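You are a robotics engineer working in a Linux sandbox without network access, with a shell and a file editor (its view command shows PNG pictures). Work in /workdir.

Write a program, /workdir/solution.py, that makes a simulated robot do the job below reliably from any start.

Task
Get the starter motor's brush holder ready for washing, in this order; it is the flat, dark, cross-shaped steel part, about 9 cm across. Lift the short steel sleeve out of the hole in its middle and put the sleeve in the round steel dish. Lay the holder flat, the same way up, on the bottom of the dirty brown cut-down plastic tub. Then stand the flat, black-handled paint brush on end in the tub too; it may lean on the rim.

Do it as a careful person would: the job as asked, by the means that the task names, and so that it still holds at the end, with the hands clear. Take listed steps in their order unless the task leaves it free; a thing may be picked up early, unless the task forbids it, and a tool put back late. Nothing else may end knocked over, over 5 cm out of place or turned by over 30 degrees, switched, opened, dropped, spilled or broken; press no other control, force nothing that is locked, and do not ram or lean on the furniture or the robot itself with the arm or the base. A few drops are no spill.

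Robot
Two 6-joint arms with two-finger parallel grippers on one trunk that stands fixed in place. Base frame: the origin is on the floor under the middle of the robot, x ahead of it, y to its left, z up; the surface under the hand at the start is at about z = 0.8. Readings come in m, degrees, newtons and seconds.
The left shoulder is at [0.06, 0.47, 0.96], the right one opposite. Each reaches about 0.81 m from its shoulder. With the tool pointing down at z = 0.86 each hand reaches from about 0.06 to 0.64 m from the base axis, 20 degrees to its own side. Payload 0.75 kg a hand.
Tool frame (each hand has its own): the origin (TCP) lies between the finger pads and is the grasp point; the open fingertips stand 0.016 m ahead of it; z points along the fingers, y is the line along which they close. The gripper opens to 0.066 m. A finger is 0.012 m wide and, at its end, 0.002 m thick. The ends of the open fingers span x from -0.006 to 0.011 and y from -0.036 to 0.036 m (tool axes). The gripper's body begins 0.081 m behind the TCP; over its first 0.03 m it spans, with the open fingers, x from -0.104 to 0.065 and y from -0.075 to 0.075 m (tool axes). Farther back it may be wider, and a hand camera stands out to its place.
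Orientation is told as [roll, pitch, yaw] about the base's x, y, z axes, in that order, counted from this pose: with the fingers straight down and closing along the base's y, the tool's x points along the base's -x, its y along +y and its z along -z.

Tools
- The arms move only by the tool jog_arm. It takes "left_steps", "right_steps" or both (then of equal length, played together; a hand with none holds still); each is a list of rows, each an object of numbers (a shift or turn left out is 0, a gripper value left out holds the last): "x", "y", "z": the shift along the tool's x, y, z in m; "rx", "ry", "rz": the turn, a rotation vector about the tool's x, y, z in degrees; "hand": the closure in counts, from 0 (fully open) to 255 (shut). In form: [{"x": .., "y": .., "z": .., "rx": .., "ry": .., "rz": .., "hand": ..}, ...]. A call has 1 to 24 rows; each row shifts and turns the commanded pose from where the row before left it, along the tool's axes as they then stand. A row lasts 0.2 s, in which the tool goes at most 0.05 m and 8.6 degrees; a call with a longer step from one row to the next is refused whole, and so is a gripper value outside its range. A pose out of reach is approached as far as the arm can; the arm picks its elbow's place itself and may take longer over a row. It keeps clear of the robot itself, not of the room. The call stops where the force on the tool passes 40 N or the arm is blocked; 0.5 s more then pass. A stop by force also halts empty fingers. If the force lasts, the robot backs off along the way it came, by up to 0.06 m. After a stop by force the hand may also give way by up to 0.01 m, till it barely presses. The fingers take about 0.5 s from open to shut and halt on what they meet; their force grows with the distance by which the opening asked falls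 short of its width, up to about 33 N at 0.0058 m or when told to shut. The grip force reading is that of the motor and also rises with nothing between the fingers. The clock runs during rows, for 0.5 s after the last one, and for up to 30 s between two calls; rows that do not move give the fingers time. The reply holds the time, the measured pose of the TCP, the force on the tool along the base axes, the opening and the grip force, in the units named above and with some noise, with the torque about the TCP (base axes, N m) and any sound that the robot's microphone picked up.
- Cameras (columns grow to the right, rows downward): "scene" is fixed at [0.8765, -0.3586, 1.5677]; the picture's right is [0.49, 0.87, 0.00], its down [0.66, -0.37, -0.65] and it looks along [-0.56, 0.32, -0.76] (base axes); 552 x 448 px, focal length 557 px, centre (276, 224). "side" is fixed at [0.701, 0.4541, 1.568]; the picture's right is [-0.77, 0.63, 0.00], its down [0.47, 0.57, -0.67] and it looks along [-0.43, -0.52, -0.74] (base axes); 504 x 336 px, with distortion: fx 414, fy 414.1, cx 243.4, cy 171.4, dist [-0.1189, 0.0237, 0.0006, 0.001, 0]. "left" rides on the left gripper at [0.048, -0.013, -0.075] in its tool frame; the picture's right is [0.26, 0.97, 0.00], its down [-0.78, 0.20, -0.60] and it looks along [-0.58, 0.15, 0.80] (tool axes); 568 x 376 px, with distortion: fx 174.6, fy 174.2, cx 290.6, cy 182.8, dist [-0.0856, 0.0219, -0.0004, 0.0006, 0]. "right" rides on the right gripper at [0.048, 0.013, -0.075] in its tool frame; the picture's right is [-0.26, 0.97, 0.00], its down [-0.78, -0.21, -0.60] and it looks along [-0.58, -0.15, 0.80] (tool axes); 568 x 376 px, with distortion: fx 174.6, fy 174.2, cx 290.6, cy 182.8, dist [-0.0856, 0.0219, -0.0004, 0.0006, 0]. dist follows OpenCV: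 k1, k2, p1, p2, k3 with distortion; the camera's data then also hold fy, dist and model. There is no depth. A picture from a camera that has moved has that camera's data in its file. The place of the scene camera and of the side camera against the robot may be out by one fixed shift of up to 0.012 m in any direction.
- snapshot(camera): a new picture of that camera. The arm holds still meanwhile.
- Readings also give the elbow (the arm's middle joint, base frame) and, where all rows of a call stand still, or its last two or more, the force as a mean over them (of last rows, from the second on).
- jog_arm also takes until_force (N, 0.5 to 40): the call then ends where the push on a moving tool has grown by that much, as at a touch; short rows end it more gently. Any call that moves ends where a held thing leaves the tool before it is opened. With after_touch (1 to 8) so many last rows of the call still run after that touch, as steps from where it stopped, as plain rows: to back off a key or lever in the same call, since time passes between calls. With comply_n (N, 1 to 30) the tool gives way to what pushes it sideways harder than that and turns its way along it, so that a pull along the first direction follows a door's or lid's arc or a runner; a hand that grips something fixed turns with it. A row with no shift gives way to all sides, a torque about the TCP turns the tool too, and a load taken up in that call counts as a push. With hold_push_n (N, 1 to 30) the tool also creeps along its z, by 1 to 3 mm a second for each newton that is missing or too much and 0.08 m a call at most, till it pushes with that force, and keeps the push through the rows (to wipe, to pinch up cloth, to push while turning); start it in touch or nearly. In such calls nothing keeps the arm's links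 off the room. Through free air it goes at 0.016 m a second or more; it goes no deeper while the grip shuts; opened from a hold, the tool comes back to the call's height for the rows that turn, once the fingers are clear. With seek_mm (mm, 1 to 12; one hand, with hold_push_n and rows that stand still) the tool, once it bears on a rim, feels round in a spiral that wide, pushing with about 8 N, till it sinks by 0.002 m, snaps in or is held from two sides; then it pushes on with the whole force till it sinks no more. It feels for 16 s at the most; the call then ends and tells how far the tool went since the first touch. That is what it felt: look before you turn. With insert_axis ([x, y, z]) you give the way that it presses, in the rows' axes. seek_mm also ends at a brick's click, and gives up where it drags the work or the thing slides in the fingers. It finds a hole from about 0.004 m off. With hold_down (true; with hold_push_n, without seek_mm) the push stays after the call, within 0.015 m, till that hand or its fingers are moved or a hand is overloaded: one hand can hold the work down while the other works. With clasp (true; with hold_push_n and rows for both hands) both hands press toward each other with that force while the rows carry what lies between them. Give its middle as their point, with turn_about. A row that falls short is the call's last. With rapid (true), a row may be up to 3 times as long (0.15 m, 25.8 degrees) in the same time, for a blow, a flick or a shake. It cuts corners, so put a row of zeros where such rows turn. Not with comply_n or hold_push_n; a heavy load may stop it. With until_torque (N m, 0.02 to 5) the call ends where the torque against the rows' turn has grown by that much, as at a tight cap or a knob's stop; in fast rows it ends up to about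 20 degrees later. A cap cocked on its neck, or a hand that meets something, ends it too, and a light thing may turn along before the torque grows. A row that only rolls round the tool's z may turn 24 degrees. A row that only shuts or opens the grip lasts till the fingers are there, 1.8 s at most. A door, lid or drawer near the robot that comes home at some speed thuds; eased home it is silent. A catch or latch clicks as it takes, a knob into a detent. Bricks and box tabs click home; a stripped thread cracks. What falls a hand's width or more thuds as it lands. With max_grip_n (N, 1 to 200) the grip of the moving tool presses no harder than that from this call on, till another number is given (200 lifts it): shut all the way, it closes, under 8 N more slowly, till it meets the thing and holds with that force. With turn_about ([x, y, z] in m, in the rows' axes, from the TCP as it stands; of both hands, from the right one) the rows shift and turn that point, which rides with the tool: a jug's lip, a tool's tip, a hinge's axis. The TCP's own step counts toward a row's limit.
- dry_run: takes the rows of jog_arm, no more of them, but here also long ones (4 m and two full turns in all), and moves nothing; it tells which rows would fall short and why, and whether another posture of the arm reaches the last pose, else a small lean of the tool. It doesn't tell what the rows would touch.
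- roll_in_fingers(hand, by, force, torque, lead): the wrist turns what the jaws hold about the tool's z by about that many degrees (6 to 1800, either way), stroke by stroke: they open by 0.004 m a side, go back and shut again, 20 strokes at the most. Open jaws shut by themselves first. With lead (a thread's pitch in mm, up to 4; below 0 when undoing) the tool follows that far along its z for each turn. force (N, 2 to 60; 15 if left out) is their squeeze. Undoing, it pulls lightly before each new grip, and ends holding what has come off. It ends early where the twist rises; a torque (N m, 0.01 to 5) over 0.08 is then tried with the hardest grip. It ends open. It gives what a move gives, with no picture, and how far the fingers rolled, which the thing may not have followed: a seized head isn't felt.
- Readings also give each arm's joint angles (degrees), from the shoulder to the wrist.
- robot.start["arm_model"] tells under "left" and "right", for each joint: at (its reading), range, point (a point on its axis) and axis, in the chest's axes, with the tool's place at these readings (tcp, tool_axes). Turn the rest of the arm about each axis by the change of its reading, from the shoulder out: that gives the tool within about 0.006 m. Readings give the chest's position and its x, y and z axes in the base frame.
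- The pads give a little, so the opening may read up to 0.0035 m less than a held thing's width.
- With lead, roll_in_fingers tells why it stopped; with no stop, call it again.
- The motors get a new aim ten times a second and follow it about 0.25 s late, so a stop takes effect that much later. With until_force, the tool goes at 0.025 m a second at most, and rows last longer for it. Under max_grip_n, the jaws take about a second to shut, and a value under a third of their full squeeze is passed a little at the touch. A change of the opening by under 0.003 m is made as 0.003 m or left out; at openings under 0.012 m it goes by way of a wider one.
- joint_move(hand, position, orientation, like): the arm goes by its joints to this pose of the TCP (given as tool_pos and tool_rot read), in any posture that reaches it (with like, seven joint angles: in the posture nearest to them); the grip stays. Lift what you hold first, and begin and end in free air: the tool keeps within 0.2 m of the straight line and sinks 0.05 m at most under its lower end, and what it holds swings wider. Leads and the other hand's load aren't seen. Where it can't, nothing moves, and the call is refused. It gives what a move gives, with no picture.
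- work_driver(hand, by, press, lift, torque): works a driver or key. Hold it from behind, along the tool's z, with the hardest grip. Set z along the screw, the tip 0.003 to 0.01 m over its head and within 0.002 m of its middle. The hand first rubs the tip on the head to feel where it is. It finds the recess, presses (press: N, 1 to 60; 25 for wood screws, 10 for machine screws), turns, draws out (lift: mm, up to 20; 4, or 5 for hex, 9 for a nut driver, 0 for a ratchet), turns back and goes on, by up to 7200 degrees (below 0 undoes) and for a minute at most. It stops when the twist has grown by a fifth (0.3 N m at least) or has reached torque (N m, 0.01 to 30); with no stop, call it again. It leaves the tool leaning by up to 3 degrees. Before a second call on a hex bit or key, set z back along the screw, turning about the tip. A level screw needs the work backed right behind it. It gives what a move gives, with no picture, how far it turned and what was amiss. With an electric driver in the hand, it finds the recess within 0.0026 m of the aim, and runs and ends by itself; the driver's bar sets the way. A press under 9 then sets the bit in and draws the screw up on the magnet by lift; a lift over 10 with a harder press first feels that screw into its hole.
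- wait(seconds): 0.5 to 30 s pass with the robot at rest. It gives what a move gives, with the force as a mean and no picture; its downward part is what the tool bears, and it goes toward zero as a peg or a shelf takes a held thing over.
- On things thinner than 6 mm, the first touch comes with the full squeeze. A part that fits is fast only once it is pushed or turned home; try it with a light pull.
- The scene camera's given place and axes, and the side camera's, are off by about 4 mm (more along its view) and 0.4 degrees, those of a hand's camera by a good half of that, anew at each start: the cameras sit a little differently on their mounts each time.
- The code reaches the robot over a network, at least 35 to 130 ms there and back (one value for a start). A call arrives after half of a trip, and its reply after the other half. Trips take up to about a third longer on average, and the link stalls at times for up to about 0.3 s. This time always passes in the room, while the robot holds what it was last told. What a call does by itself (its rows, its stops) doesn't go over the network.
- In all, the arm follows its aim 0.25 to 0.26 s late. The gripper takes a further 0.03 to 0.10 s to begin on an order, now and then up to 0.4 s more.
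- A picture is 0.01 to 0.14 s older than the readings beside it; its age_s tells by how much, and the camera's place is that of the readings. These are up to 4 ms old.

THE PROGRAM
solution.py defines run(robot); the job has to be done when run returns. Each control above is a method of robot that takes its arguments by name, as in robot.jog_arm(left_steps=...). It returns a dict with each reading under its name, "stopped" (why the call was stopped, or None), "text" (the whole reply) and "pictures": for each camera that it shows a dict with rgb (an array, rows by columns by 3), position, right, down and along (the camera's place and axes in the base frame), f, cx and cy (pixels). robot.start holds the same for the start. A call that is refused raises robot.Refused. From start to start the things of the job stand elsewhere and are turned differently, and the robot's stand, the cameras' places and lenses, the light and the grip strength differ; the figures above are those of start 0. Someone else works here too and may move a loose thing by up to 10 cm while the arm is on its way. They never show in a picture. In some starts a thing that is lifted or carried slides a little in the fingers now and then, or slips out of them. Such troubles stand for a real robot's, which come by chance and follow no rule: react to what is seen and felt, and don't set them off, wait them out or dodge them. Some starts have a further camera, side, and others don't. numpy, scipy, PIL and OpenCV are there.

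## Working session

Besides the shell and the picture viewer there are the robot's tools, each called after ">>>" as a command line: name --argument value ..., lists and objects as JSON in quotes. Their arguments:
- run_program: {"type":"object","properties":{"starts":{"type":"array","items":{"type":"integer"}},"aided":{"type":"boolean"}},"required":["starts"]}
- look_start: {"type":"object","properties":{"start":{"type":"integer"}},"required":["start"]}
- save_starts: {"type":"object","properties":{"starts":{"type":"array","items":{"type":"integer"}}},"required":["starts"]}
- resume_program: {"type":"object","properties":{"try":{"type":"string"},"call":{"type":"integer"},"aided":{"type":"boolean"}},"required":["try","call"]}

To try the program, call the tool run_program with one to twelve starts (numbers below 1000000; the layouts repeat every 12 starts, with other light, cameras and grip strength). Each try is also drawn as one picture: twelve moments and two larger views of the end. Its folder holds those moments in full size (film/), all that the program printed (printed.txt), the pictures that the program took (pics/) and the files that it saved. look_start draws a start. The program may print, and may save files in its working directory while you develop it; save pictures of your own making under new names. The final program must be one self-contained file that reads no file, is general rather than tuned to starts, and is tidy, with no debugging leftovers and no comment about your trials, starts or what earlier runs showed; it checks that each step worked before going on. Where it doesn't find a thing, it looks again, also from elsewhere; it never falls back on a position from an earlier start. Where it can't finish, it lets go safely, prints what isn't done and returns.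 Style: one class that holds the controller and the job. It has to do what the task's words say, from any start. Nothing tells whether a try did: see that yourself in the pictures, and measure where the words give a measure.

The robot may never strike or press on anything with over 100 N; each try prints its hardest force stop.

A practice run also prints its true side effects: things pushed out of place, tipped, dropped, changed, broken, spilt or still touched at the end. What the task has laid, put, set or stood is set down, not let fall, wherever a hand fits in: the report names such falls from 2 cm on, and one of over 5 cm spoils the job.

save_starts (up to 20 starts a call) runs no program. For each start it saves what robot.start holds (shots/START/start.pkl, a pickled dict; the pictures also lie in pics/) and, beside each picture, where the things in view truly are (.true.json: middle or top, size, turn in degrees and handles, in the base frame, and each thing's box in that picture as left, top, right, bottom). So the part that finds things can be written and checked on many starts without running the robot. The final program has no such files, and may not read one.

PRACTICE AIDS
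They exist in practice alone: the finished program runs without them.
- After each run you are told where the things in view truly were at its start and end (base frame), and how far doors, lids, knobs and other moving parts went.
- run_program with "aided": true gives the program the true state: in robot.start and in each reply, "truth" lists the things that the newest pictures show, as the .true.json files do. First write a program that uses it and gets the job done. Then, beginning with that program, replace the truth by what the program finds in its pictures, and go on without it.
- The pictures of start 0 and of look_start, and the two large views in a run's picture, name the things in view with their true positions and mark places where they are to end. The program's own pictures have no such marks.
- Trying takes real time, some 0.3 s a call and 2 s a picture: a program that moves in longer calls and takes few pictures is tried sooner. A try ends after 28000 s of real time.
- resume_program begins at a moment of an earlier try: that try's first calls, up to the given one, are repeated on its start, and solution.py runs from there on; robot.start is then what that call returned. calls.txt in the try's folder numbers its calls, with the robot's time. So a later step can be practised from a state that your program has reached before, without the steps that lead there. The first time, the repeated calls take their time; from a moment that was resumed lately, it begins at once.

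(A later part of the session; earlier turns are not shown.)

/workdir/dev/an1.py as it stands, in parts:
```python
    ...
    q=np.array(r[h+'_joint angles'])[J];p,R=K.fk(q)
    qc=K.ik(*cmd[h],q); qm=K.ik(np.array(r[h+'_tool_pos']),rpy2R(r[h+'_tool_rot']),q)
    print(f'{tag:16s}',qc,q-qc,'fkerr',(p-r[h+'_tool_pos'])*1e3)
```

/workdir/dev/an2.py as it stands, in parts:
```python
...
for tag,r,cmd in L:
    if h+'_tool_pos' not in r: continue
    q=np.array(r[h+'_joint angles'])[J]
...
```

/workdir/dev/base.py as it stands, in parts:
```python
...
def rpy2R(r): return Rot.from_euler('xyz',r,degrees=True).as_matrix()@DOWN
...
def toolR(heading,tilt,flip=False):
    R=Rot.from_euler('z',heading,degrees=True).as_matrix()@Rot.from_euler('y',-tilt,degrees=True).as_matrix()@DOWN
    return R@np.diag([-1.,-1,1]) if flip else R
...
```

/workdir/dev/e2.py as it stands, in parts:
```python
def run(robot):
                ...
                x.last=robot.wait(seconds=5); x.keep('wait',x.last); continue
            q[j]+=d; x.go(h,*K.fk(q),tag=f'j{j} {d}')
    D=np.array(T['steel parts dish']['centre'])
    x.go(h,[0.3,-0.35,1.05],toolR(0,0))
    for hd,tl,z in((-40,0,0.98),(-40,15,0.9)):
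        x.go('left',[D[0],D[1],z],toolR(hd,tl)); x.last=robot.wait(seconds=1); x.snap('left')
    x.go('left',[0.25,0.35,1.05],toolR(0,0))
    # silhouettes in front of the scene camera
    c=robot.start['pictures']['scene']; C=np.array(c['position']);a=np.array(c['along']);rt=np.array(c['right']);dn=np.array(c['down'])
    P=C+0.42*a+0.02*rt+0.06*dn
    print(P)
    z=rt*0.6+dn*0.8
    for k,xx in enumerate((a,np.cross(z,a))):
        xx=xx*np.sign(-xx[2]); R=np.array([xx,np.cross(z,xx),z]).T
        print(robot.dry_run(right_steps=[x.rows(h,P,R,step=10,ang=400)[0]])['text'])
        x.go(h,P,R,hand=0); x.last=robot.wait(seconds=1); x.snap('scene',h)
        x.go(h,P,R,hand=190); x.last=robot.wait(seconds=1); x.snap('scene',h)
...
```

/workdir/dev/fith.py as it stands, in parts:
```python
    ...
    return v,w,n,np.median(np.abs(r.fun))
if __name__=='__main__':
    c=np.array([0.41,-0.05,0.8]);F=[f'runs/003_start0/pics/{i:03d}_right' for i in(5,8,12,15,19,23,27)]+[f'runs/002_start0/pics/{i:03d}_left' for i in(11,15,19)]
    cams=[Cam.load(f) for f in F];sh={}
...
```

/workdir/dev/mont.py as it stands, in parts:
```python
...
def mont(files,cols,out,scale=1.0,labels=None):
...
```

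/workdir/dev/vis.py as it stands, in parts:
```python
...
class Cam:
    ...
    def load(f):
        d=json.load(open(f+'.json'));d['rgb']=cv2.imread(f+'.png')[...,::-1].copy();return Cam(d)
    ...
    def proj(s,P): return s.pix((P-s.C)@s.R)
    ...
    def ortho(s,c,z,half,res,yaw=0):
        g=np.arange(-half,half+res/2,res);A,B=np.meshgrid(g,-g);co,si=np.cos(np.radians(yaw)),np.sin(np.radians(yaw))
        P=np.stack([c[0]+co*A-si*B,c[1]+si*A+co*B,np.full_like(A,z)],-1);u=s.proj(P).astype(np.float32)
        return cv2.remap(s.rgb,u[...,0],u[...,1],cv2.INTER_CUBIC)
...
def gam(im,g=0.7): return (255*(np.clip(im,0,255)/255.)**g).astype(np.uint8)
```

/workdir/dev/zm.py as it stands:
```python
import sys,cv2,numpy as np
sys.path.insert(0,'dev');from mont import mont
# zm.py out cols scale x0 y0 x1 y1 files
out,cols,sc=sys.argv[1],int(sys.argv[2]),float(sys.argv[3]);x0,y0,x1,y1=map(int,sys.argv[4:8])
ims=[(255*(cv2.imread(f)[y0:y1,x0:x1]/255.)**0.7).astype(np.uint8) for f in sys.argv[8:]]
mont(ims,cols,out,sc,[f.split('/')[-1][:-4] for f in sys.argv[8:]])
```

View /tmp/a.png

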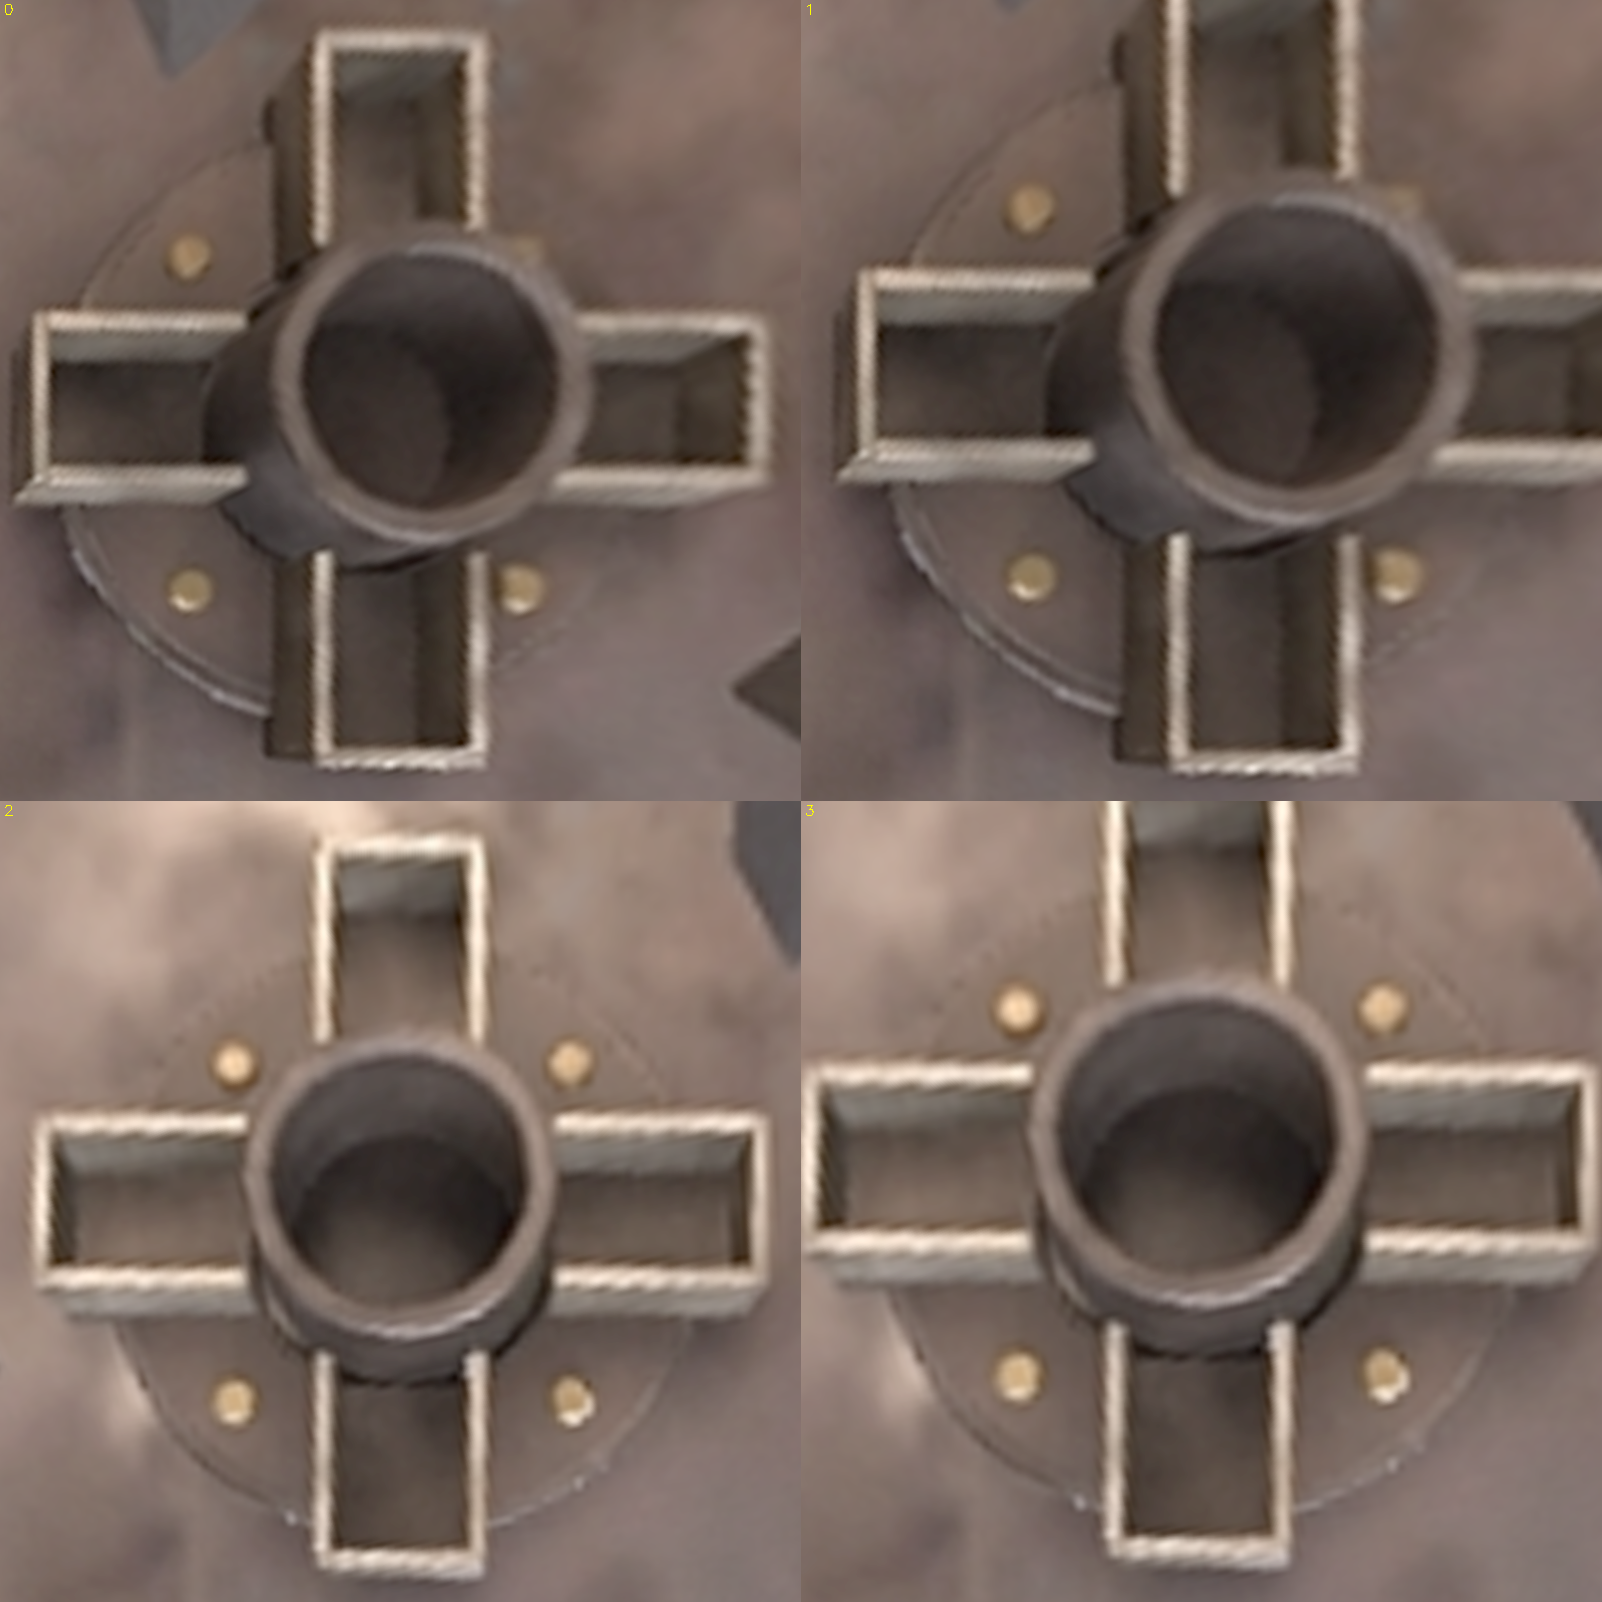

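```bash
cd /workdir; P=runs/003_start0/pics; python3 dev/zm.py /tmp/a.png 2 1.45 0 0 552 448 $P/{214,218,223,227}_scene.png; python3 dev/zm.py /tmp/b.png 3 1.9 150 60 430 260 $P/{231,234,237,240,247,253}_right.png
```

```text
(no output)
```

View /tmp/a.png

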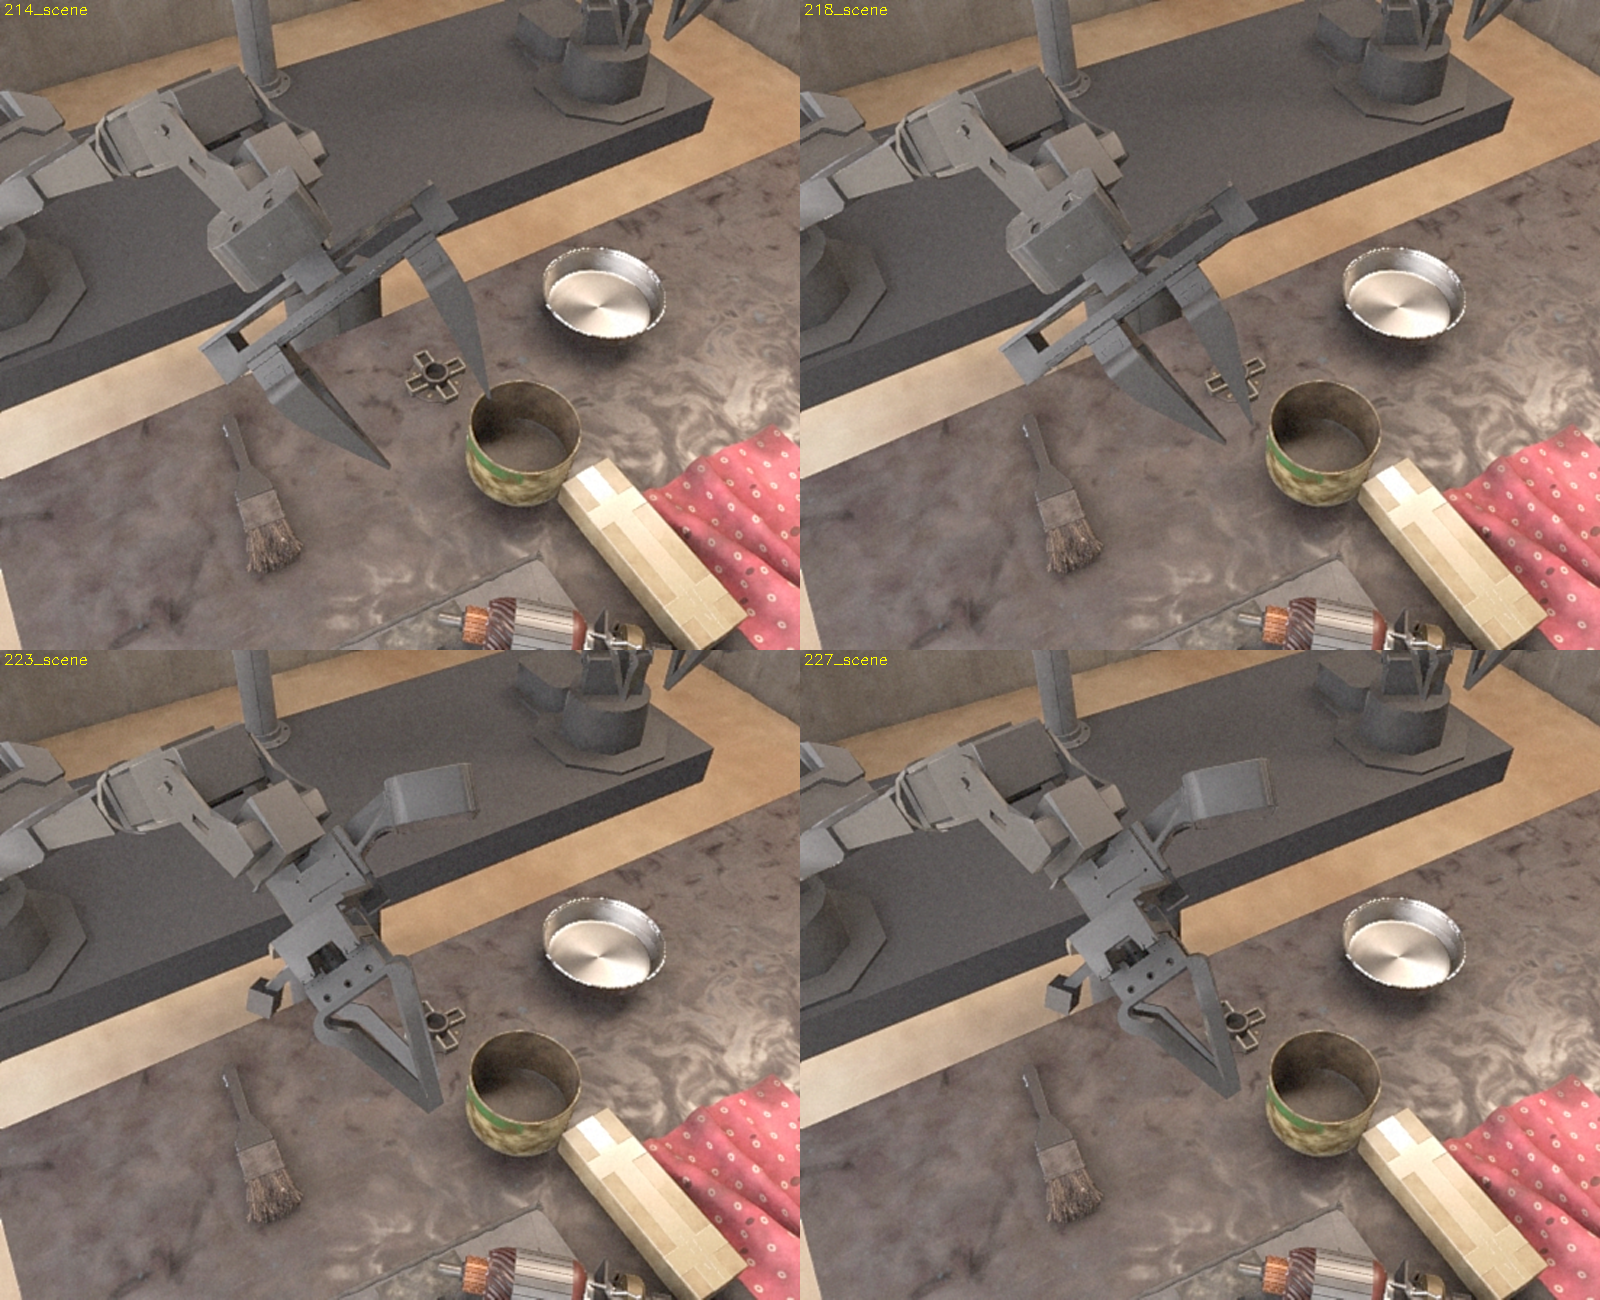

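View /tmp/b.png

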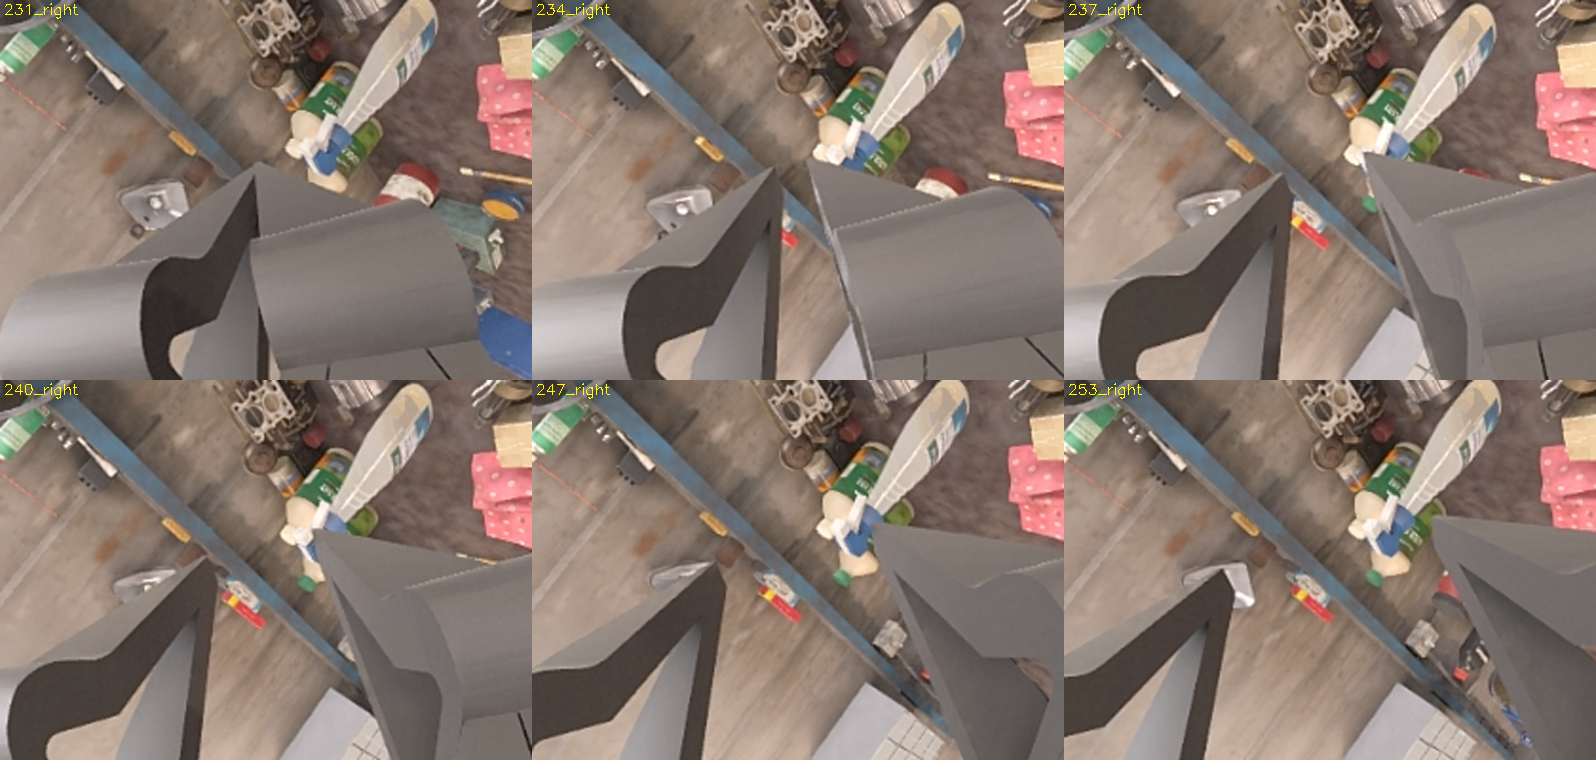

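```bash
cd /workdir; cat > dev/fing.py <<'E'
import sys,pickle;sys.path.insert(0,'dev')
from vis import *;from base import *;from mont import mont
def toolframe(f,side=1):
    cm=Cam.load(f)
    L=pickle.load(open('runs/003_start0/log.pkl','rb'))[0][1];h='right' if side>0 else 'left'
    c0=Cam(L['pictures'][h]);p,R=np.array(L[h+'_tool_pos']),rpy2R(L[h+'_tool_rot'])
    Rc=R.T@c0.R;tc=R.T@(c0.C-p)
    Rt=cm.R@Rc.T;return cm.C-Rt@tc,Rt,tc,Rc
def rect(cm,p,R,ax,off,res=0.0002):
    a=np.arange(-.08,.08,res) if ax==0 else np.arange(-.115,.075,res);z=np.arange(-.13,.03,res);A,Z=np.meshgrid(a,z)
    P=np.stack([np.full_like(A,off),A,Z] if ax==0 else [A,np.full_like(A,off),Z],-1)@R.T+p
    u=cm.proj(P).astype(np.float32);im=gam(cv2.remap(cm.rgb,u[...,0],u[...,1],cv2.INTER_CUBIC)[...,::-1]).copy()
    for v in np.arange(-.12,.08,.01):
        x=int(round((v-a[0])/res));y=int(round((v-z[0])/res))
        for w in np.arange(-.13,.08,.01): cv2.circle(im,(x,int(round((w-z[0])/res))),1,(0,255,0),-1)
        cv2.putText(im,'%d'%round(v*1e3),(x-10,795),0,.4,(0,255,255));cv2.putText(im,'%d'%round(v*1e3),(0,y+4),0,.4,(0,255,255))
    return im
if __name__=='__main__':
    D='runs/003_start0/pics/';ims=[]
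    p,R,tc,Rc=toolframe(D+'219_right');print(tc,Rc);ims.append(rect(Cam.load(D+'218_scene'),p,R,0,0.))
    p,R,_,_=toolframe(D+'228_right');cm=Cam.load(D+'227_scene');print(R.T@(cm.C-p));ims.append(rect(cm,p,R,1,-0.015*np.sign(-(R.T@(cm.C-p))[1])))
    p,R,_,_=toolframe(D+'253_right');cm=Cam.load(D+'253_right');ims.append(rect(cm,p,R,1,-0.033));ims.append(rect(cm,p,R,1,0.033))
    mont(ims,2,'/tmp/a.png',0.85)
E
python3 dev/fing.py
```

```text
[ 0.04730458  0.01135728 -0.0751527 ] [[-0.2553952  -0.77606521 -0.57662473]
 [ 0.96683619 -0.2043597  -0.15318258]
 [ 0.00104081 -0.59662375  0.80252042]]
[-0.02994731 -0.43055153 -0.07331918]
```

View /tmp/a.png

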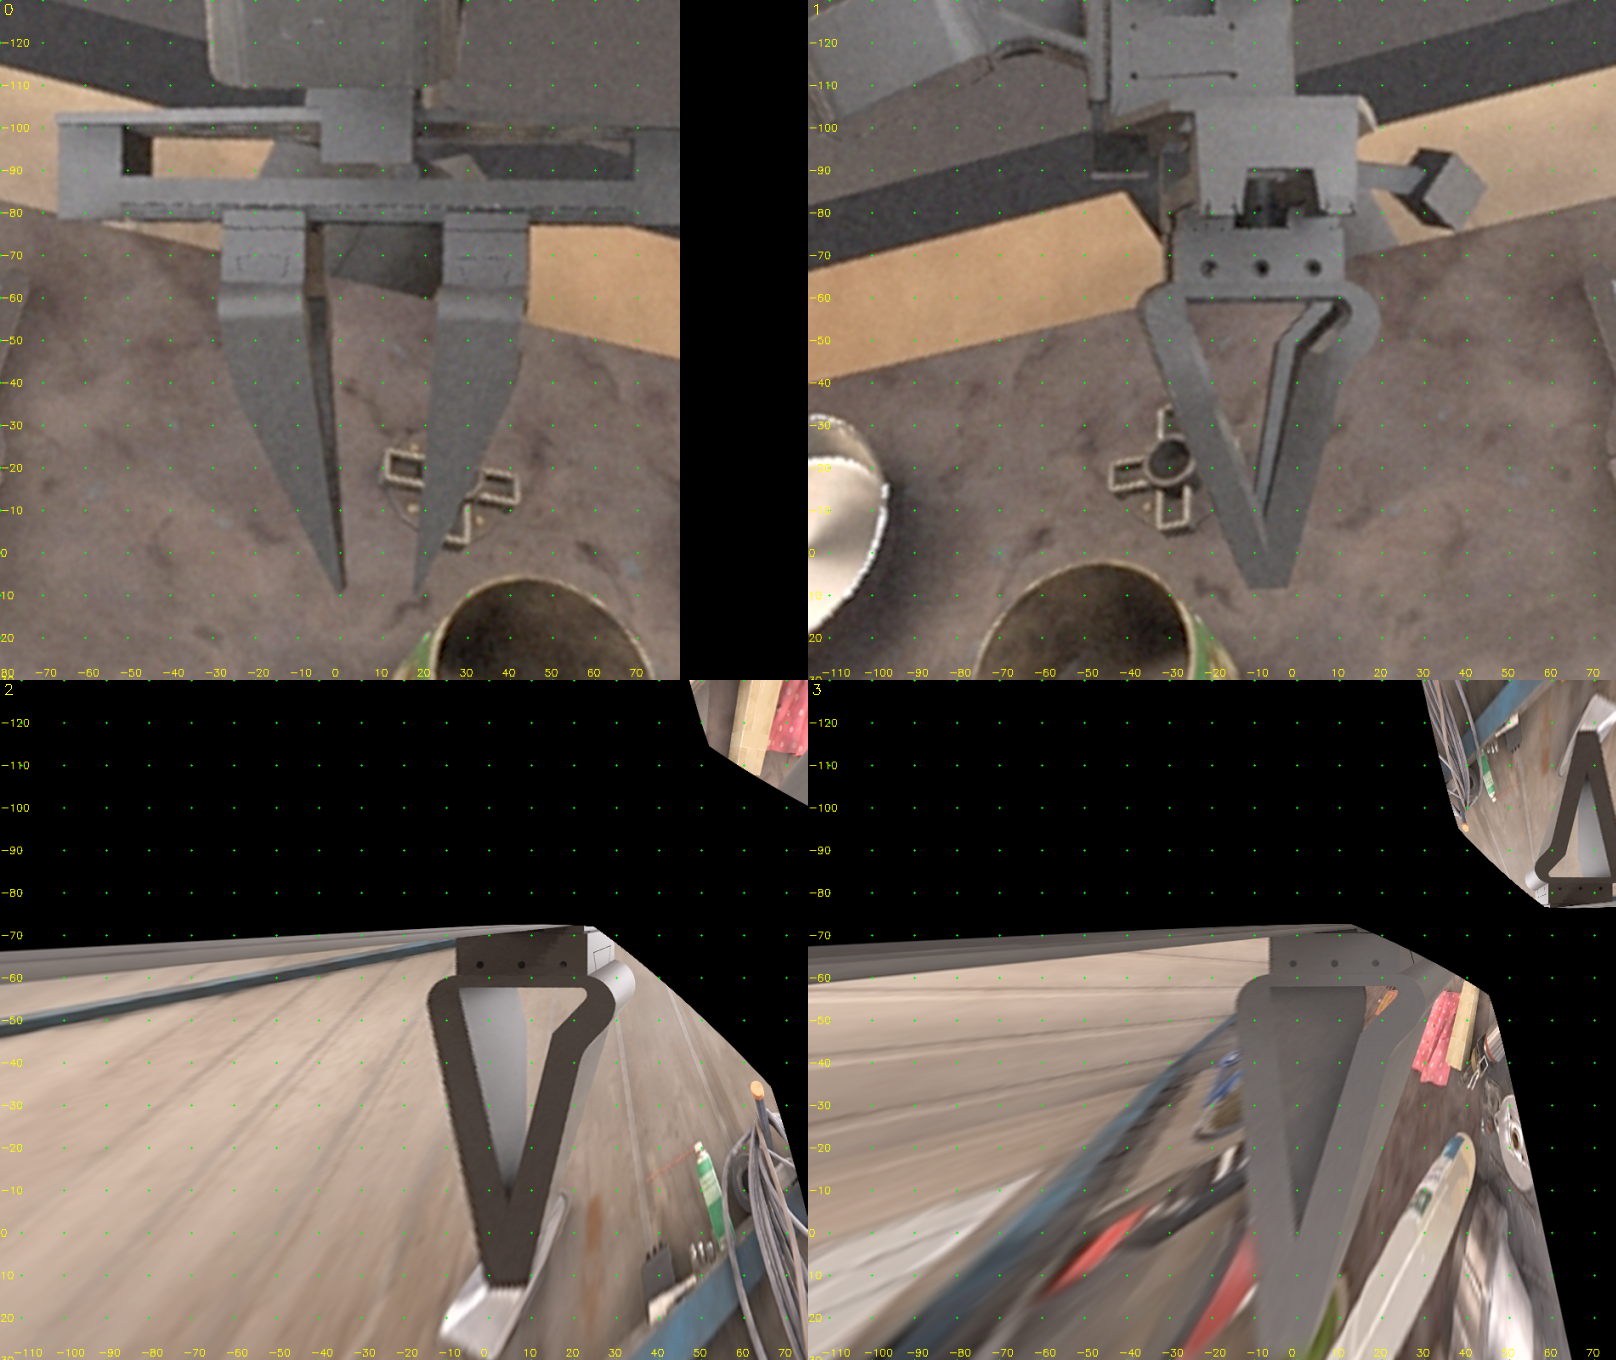

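```bash
cd /workdir; cat > dev/mnt.py <<'E'
import sys,pickle;sys.path.insert(0,'dev')
from vis import *;from base import *;from mont import mont
np.set_printoptions(precision=2,suppress=True,linewidth=200)
ims=[]
for s in range(8):
    L=pickle.load(open(f'shots/{s}/start.pkl','rb'));o=[]
    for h in('left','right'):
        c0=Cam(L['pictures'][h]);p,R=np.array(L[h+'_tool_pos']),rpy2R(L[h+'_tool_rot'])
        o+=[R.T@(c0.C-p)*1e3,Rot.from_matrix(R.T@c0.R).as_euler('xyz',degrees=True)]
    print(s,*o,c0.f,c0.cx,c0.cy,c0.k)
    im=gam(cv2.resize(c0.rgb[115:185,215:375,::-1],None,fx=5,fy=5,interpolation=cv2.INTER_CUBIC)).copy()
    for y in(-.033,.033):
        for x in(-.003,.006):
            u=(c0.proj(p+R@[x,y,.016])-[215,115]+.5)*5;cv2.circle(im,tuple(u.astype(int)),3,(0,0,255),-1)
    for x in range(0,800,100):
        for y in range(0,350,50): cv2.circle(im,(x,y),1,(0,255,0),-1)
    ims.append(im)
mont(ims,2,'/tmp/a.png',0.9)
E
python3 dev/mnt.py
```

```text
0 [ 47.22 -13.15 -74.79] [-36.69  -0.04  75.22] [ 47.3   11.36 -75.15] [-36.63  -0.06 104.8 ] 174.6 290.6 182.8 [-0.09  0.02 -0.    0.    0.  ]
1 [ 48.39 -13.02 -74.69] [-36.68   0.05  75.18] [ 48.88  13.07 -75.43] [-36.63   0.07 104.9 ] 174.6 290.6 182.8 [-0.09  0.02 -0.    0.    0.  ]
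2 [ 48.62 -12.29 -74.52] [-36.62  -0.17  75.11] [ 48.59  13.57 -75.34] [-36.65  -0.11 104.74] 174.6 290.6 182.8 [-0.09  0.02 -0.    0.    0.  ]
3 [ 47.37 -11.67 -74.6 ] [-36.62  -0.07  75.1 ] [ 46.57  13.45 -75.35] [-36.66  -0.05 104.85] 174.6 290.6 182.8 [-0.09  0.02 -0.    0.    0.  ]
4 [ 47.96 -13.45 -74.85] [-36.48   0.09  75.24] [ 48.9   12.26 -75.25] [-36.56   0.01 104.84] 174.6 290.6 182.8 [-0.09  0.02 -0.    0.    0.  ]
5 [ 48.87 -12.4  -74.58] [-36.57   0.17  75.2 ] [ 48.67  13.89 -75.37] [-36.49   0.09 104.91] 174.6 290.6 182.8 [-0.09  0.02 -0.    0.    0.  ]
6 [ 48.59 -12.39 -74.6 ] [-36.67   0.    75.16] [ 48.76  13.54 -75.3 ] [-36.69   0.05 104.79] 174.6 290.6 182.8 [-0.09  0.02 -0.    0.    0.  ]
7 [ 46.4  -12.7  -74.81] [-36.69  -0.01  75.2 ] [ 46.71  11.84 -75.18] [-36.74  -0.05 104.93] 174.6 290.6 182.8 [-0.09  0.02 -0.    0.    0.  ]
```

View /tmp/a.png

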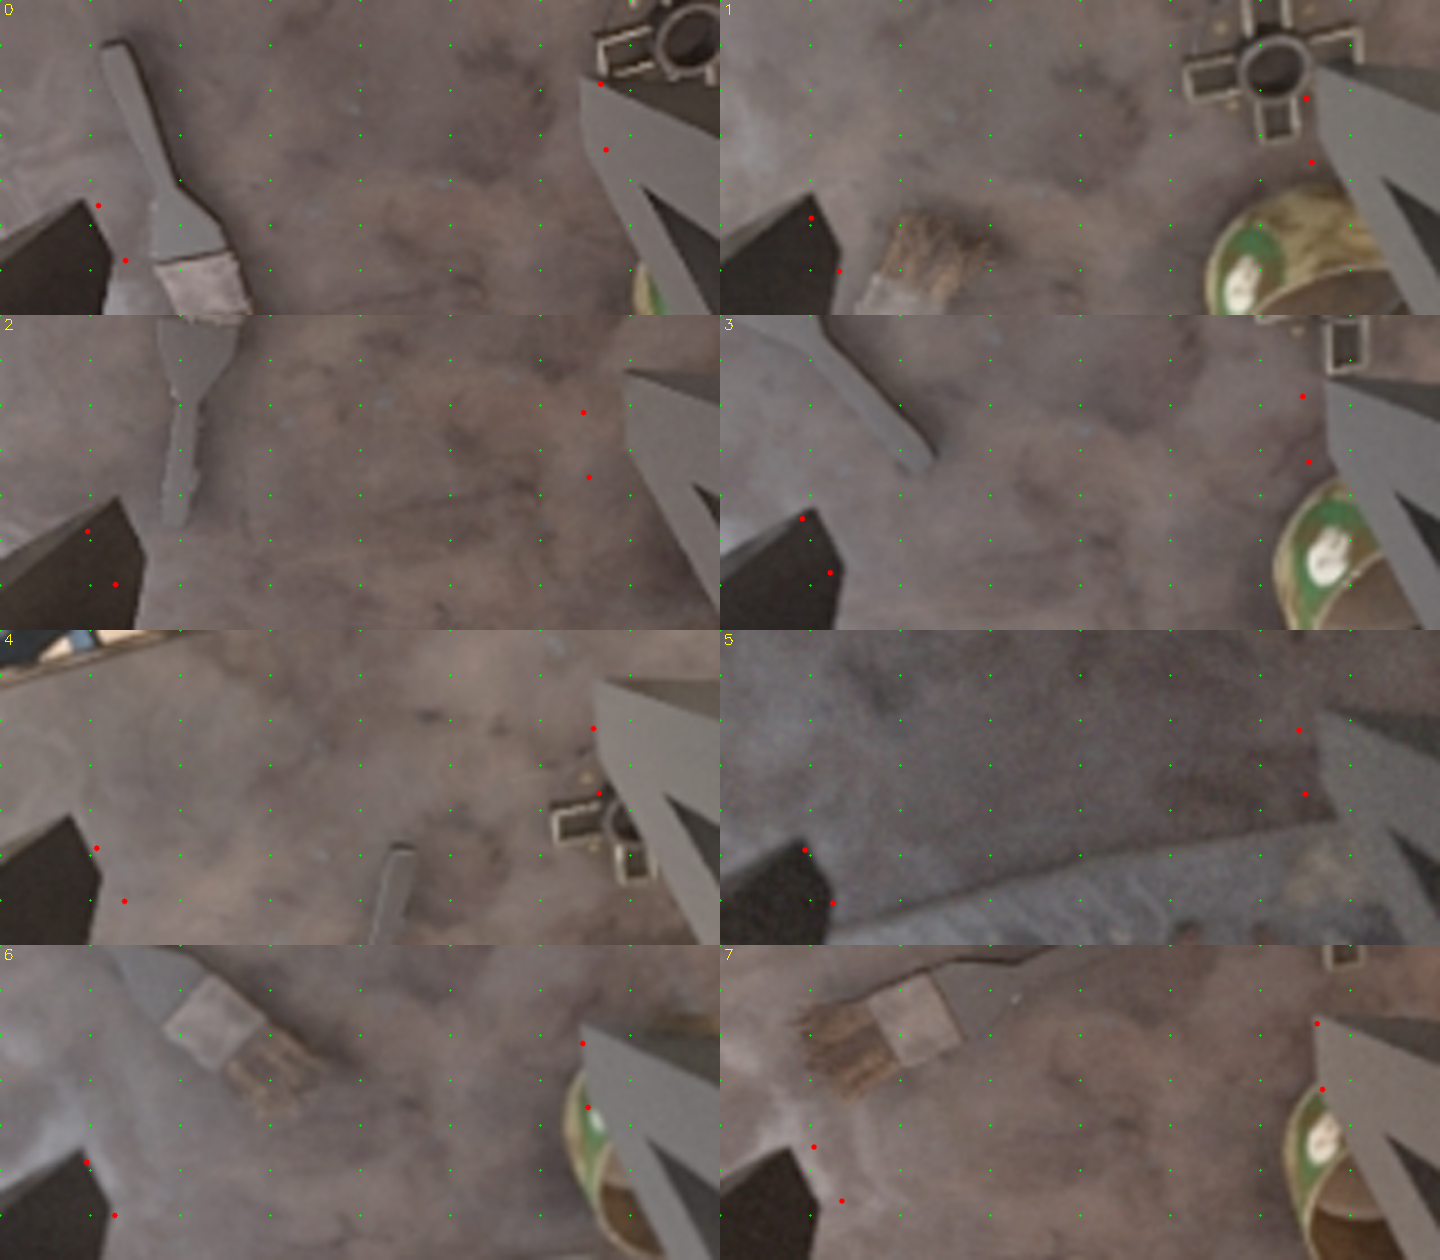

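```bash
cd /workdir; cat > dev/scal.py <<'E'
import sys,pickle;sys.path.insert(0,'dev')
from vis import *;from base import *;from mont import mont
import glob
np.set_printoptions(precision=2,suppress=True,linewidth=200)
def truth(s):
    T={}
    for f in glob.glob(f'shots/{s}/pics/*.true.json'):
        for t in json.load(open(f))['things']: T.setdefault(t['name'],t)
    return T
if __name__=='__main__':
    ims=[]
    for s in (3,6,17,18):
        cm=Cam.load(f'shots/{s}/pics/000_scene');T=truth(s)
        for n,z,h in(('cut-down tub',.874,.08),('steel parts dish',.842,.1)):
            ims.append(gam(cm.ortho(T[n]['centre'],z,h,h/200,T[n]['yaw'])[...,::-1]))
    for s in (3,6,17,18,4,11,14,19):
        cm=Cam.load(f'shots/{s}/pics/000_scene');T=truth(s);n='paint brush'
        ims.append(gam(cm.ortho(T[n]['centre'],.811,.12,.12/200,T[n]['yaw'])[...,::-1]))
    mont(ims,4,'/tmp/a.png')
E
python3 dev/scal.py
```

```text
(no output)
```

View /tmp/a.png

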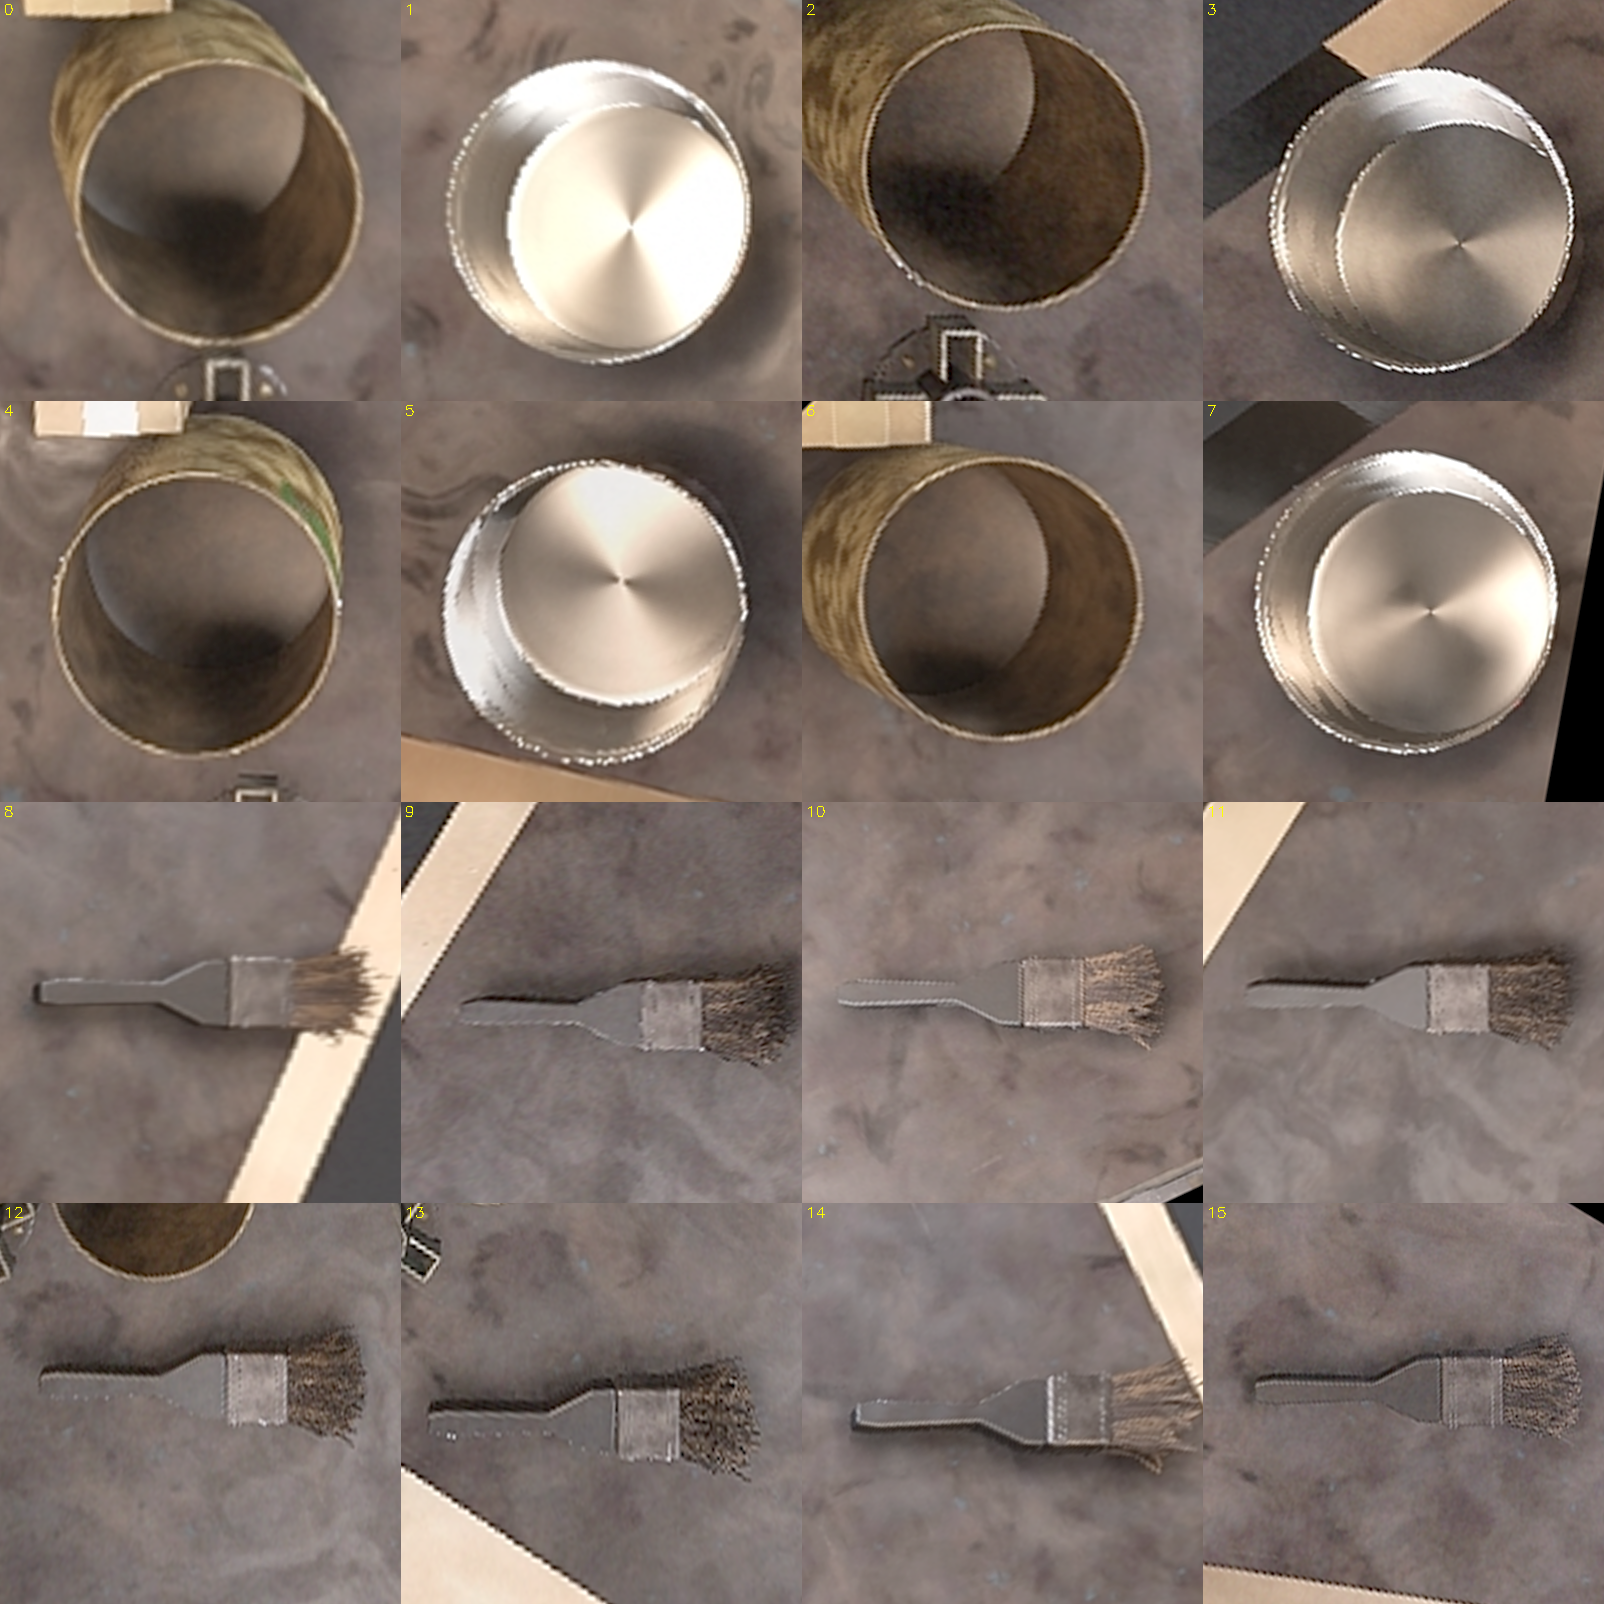

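```bash
cd /workdir; cat > dev/clear.py <<'E'
import sys;sys.path.insert(0,'dev')
from base import *
def cloud(w):
    F=[]
    for d in np.arange(0,.092,.002):
        hx=min(.0045+.33*d,.029) if d<.075 else .029-(d-.075)*.5; y=w/2+min(.001+.48*d,.029)
        for x in np.linspace(-hx,hx,9):
            for s in(-1,1): F.append([x+.0015,s*y,.016-d]);F.append([x+.0015,s*w/2,.016-d])
    g=lambda a,b,n:np.linspace(a,b,n)
    B=np.stack(np.meshgrid(g(-.03,.024,19),g(-.075,.075,51),[-.076]),-1).reshape(-1,3)
    C=np.stack(np.meshgrid(g(.042,.064,7),g(.003,.023,7),g(-.094,-.072,7)),-1).reshape(-1,3)
    D=np.stack(np.meshgrid(g(-.11,-.05,15),g(-.023,.023,9),g(-.135,-.108,3)),-1).reshape(-1,3)
    return np.array(F),B,C,D
def dist(P):
    r=np.hypot(P[:,0],P[:,1]);dr=np.abs(r-.0555)-.001;dz=P[:,2]-.074
    return np.where(dz>0,np.hypot(dr.clip(0),dz),dr).min()
for flip in(0,1):
  print('flip',flip)
  for t in(0,10,15,20,25,30,35,40):
    R=toolR(0,t,flip);row=[]
    for p in(-.01,0,.01,.02,.03,.04):
        tip=np.array([p,0,.004+.005+.0045*np.sin(np.radians(t))]);tcp=tip-R@[.0015,0,.016]
        row.append('/'.join('%3d'%min(99,1e3*dist(c@R.T+tcp)) for c in cloud(.024)))
    print('%2d'%t,'wristback %3d'%(216*np.sin(np.radians(t))),' | '.join(row))
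E
python3 dev/clear.py
```

```text
flip 0
 0 wristback   0   0/ 27/ 23/ 59 |   5/ 27/ 23/ 59 |   0/ 27/ 23/ 59 |   0/ 27/ 23/ 60 |   0/ 27/ 27/ 64 |   0/ 27/ 32/ 68
10 wristback  37   0/ 22/ 17/ 70 |   0/ 22/ 14/ 69 |   3/ 22/ 13/ 67 |   1/ 22/ 11/ 66 |   0/ 22/ 11/ 66 |   0/ 22/ 16/ 68
15 wristback  55   0/ 19/ 18/ 75 |   0/ 19/ 12/ 73 |   0/ 19/  9/ 71 |   4/ 19/  6/ 70 |   0/ 19/  4/ 69 |   0/ 19/  7/ 69
20 wristback  73   0/ 16/ 22/ 77 |   0/ 15/ 12/ 77 |   0/ 15/  5/ 75 |   2/ 15/  2/ 73 |   2/ 15/  0/ 71 |   0/ 15/  0/ 70
25 wristback  91   0/ 15/ 27/ 75 |   0/ 11/ 17/ 77 |   0/ 10/  7/ 77 |   0/ 10/  0/ 76 |   4/ 10/  0/ 74 |   0/ 10/  0/ 72
30 wristback 107   0/ 14/ 32/ 72 |   0/  9/ 22/ 74 |   0/  5/ 12/ 76 |   0/  5/  2/ 77 |   1/  5/  0/ 75 |   2/  5/  0/ 73
35 wristback 123   0/ 14/ 37/ 69 |   0/  8/ 27/ 70 |   0/  2/ 17/ 73 |   0/  0/  7/ 74 |   0/  0/  0/ 75 |   4/  0/  0/ 74
40 wristback 138   0/ 14/ 41/ 65 |   0/  8/ 31/ 66 |   0/  1/ 21/ 68 |   0/  0/ 11/ 70 |   0/  0/  1/ 72 |   1/  0/  0/ 73
flip 1
 0 wristback   0   0/ 27/ 23/ 59 |   5/ 27/ 23/ 59 |   0/ 27/ 23/ 59 |   0/ 27/ 23/ 59 |   0/ 27/ 26/ 59 |   0/ 27/ 33/ 59
10 wristback  37   0/ 20/ 35/ 55 |   0/ 20/ 33/ 51 |   3/ 20/ 31/ 49 |   1/ 20/ 29/ 47 |   0/ 20/ 29/ 45 |   0/ 20/ 30/ 44
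15 wristback  55   0/ 18/ 41/ 55 |   0/ 16/ 38/ 49 |   0/ 16/ 36/ 45 |   4/ 16/ 33/ 42 |   0/ 16/ 31/ 39 |   0/ 16/ 31/ 37
20 wristback  73   0/ 16/ 45/ 56 |   0/ 13/ 44/ 49 |   0/ 12/ 41/ 42 |   2/ 12/ 37/ 38 |   2/ 12/ 34/ 34 |   0/ 12/ 33/ 31
25 wristback  91   0/ 15/ 44/ 59 |   0/ 10/ 46/ 50 |   0/  7/ 44/ 42 |   0/  6/ 41/ 35 |   4/  6/ 37/ 30 |   0/  6/ 34/ 26
30 wristback 107   0/ 14/ 41/ 62 |   0/  9/ 45/ 53 |   0/  4/ 46/ 44 |   0/  1/ 44/ 35 |   1/  1/ 40/ 27 |   2/  1/ 37/ 21
35 wristback 123   0/ 14/ 37/ 67 |   0/  8/ 41/ 57 |   0/  2/ 44/ 47 |   0/  0/ 45/ 38 |   0/  0/ 43/ 28 |   4/  0/ 39/ 19
40 wristback 138   0/ 14/ 33/ 72 |   0/  8/ 37/ 62 |   0/  1/ 41/ 52 |   0/  0/ 43/ 42 |   0/  0/ 44/ 32 |   1/  0/ 41/ 22
```

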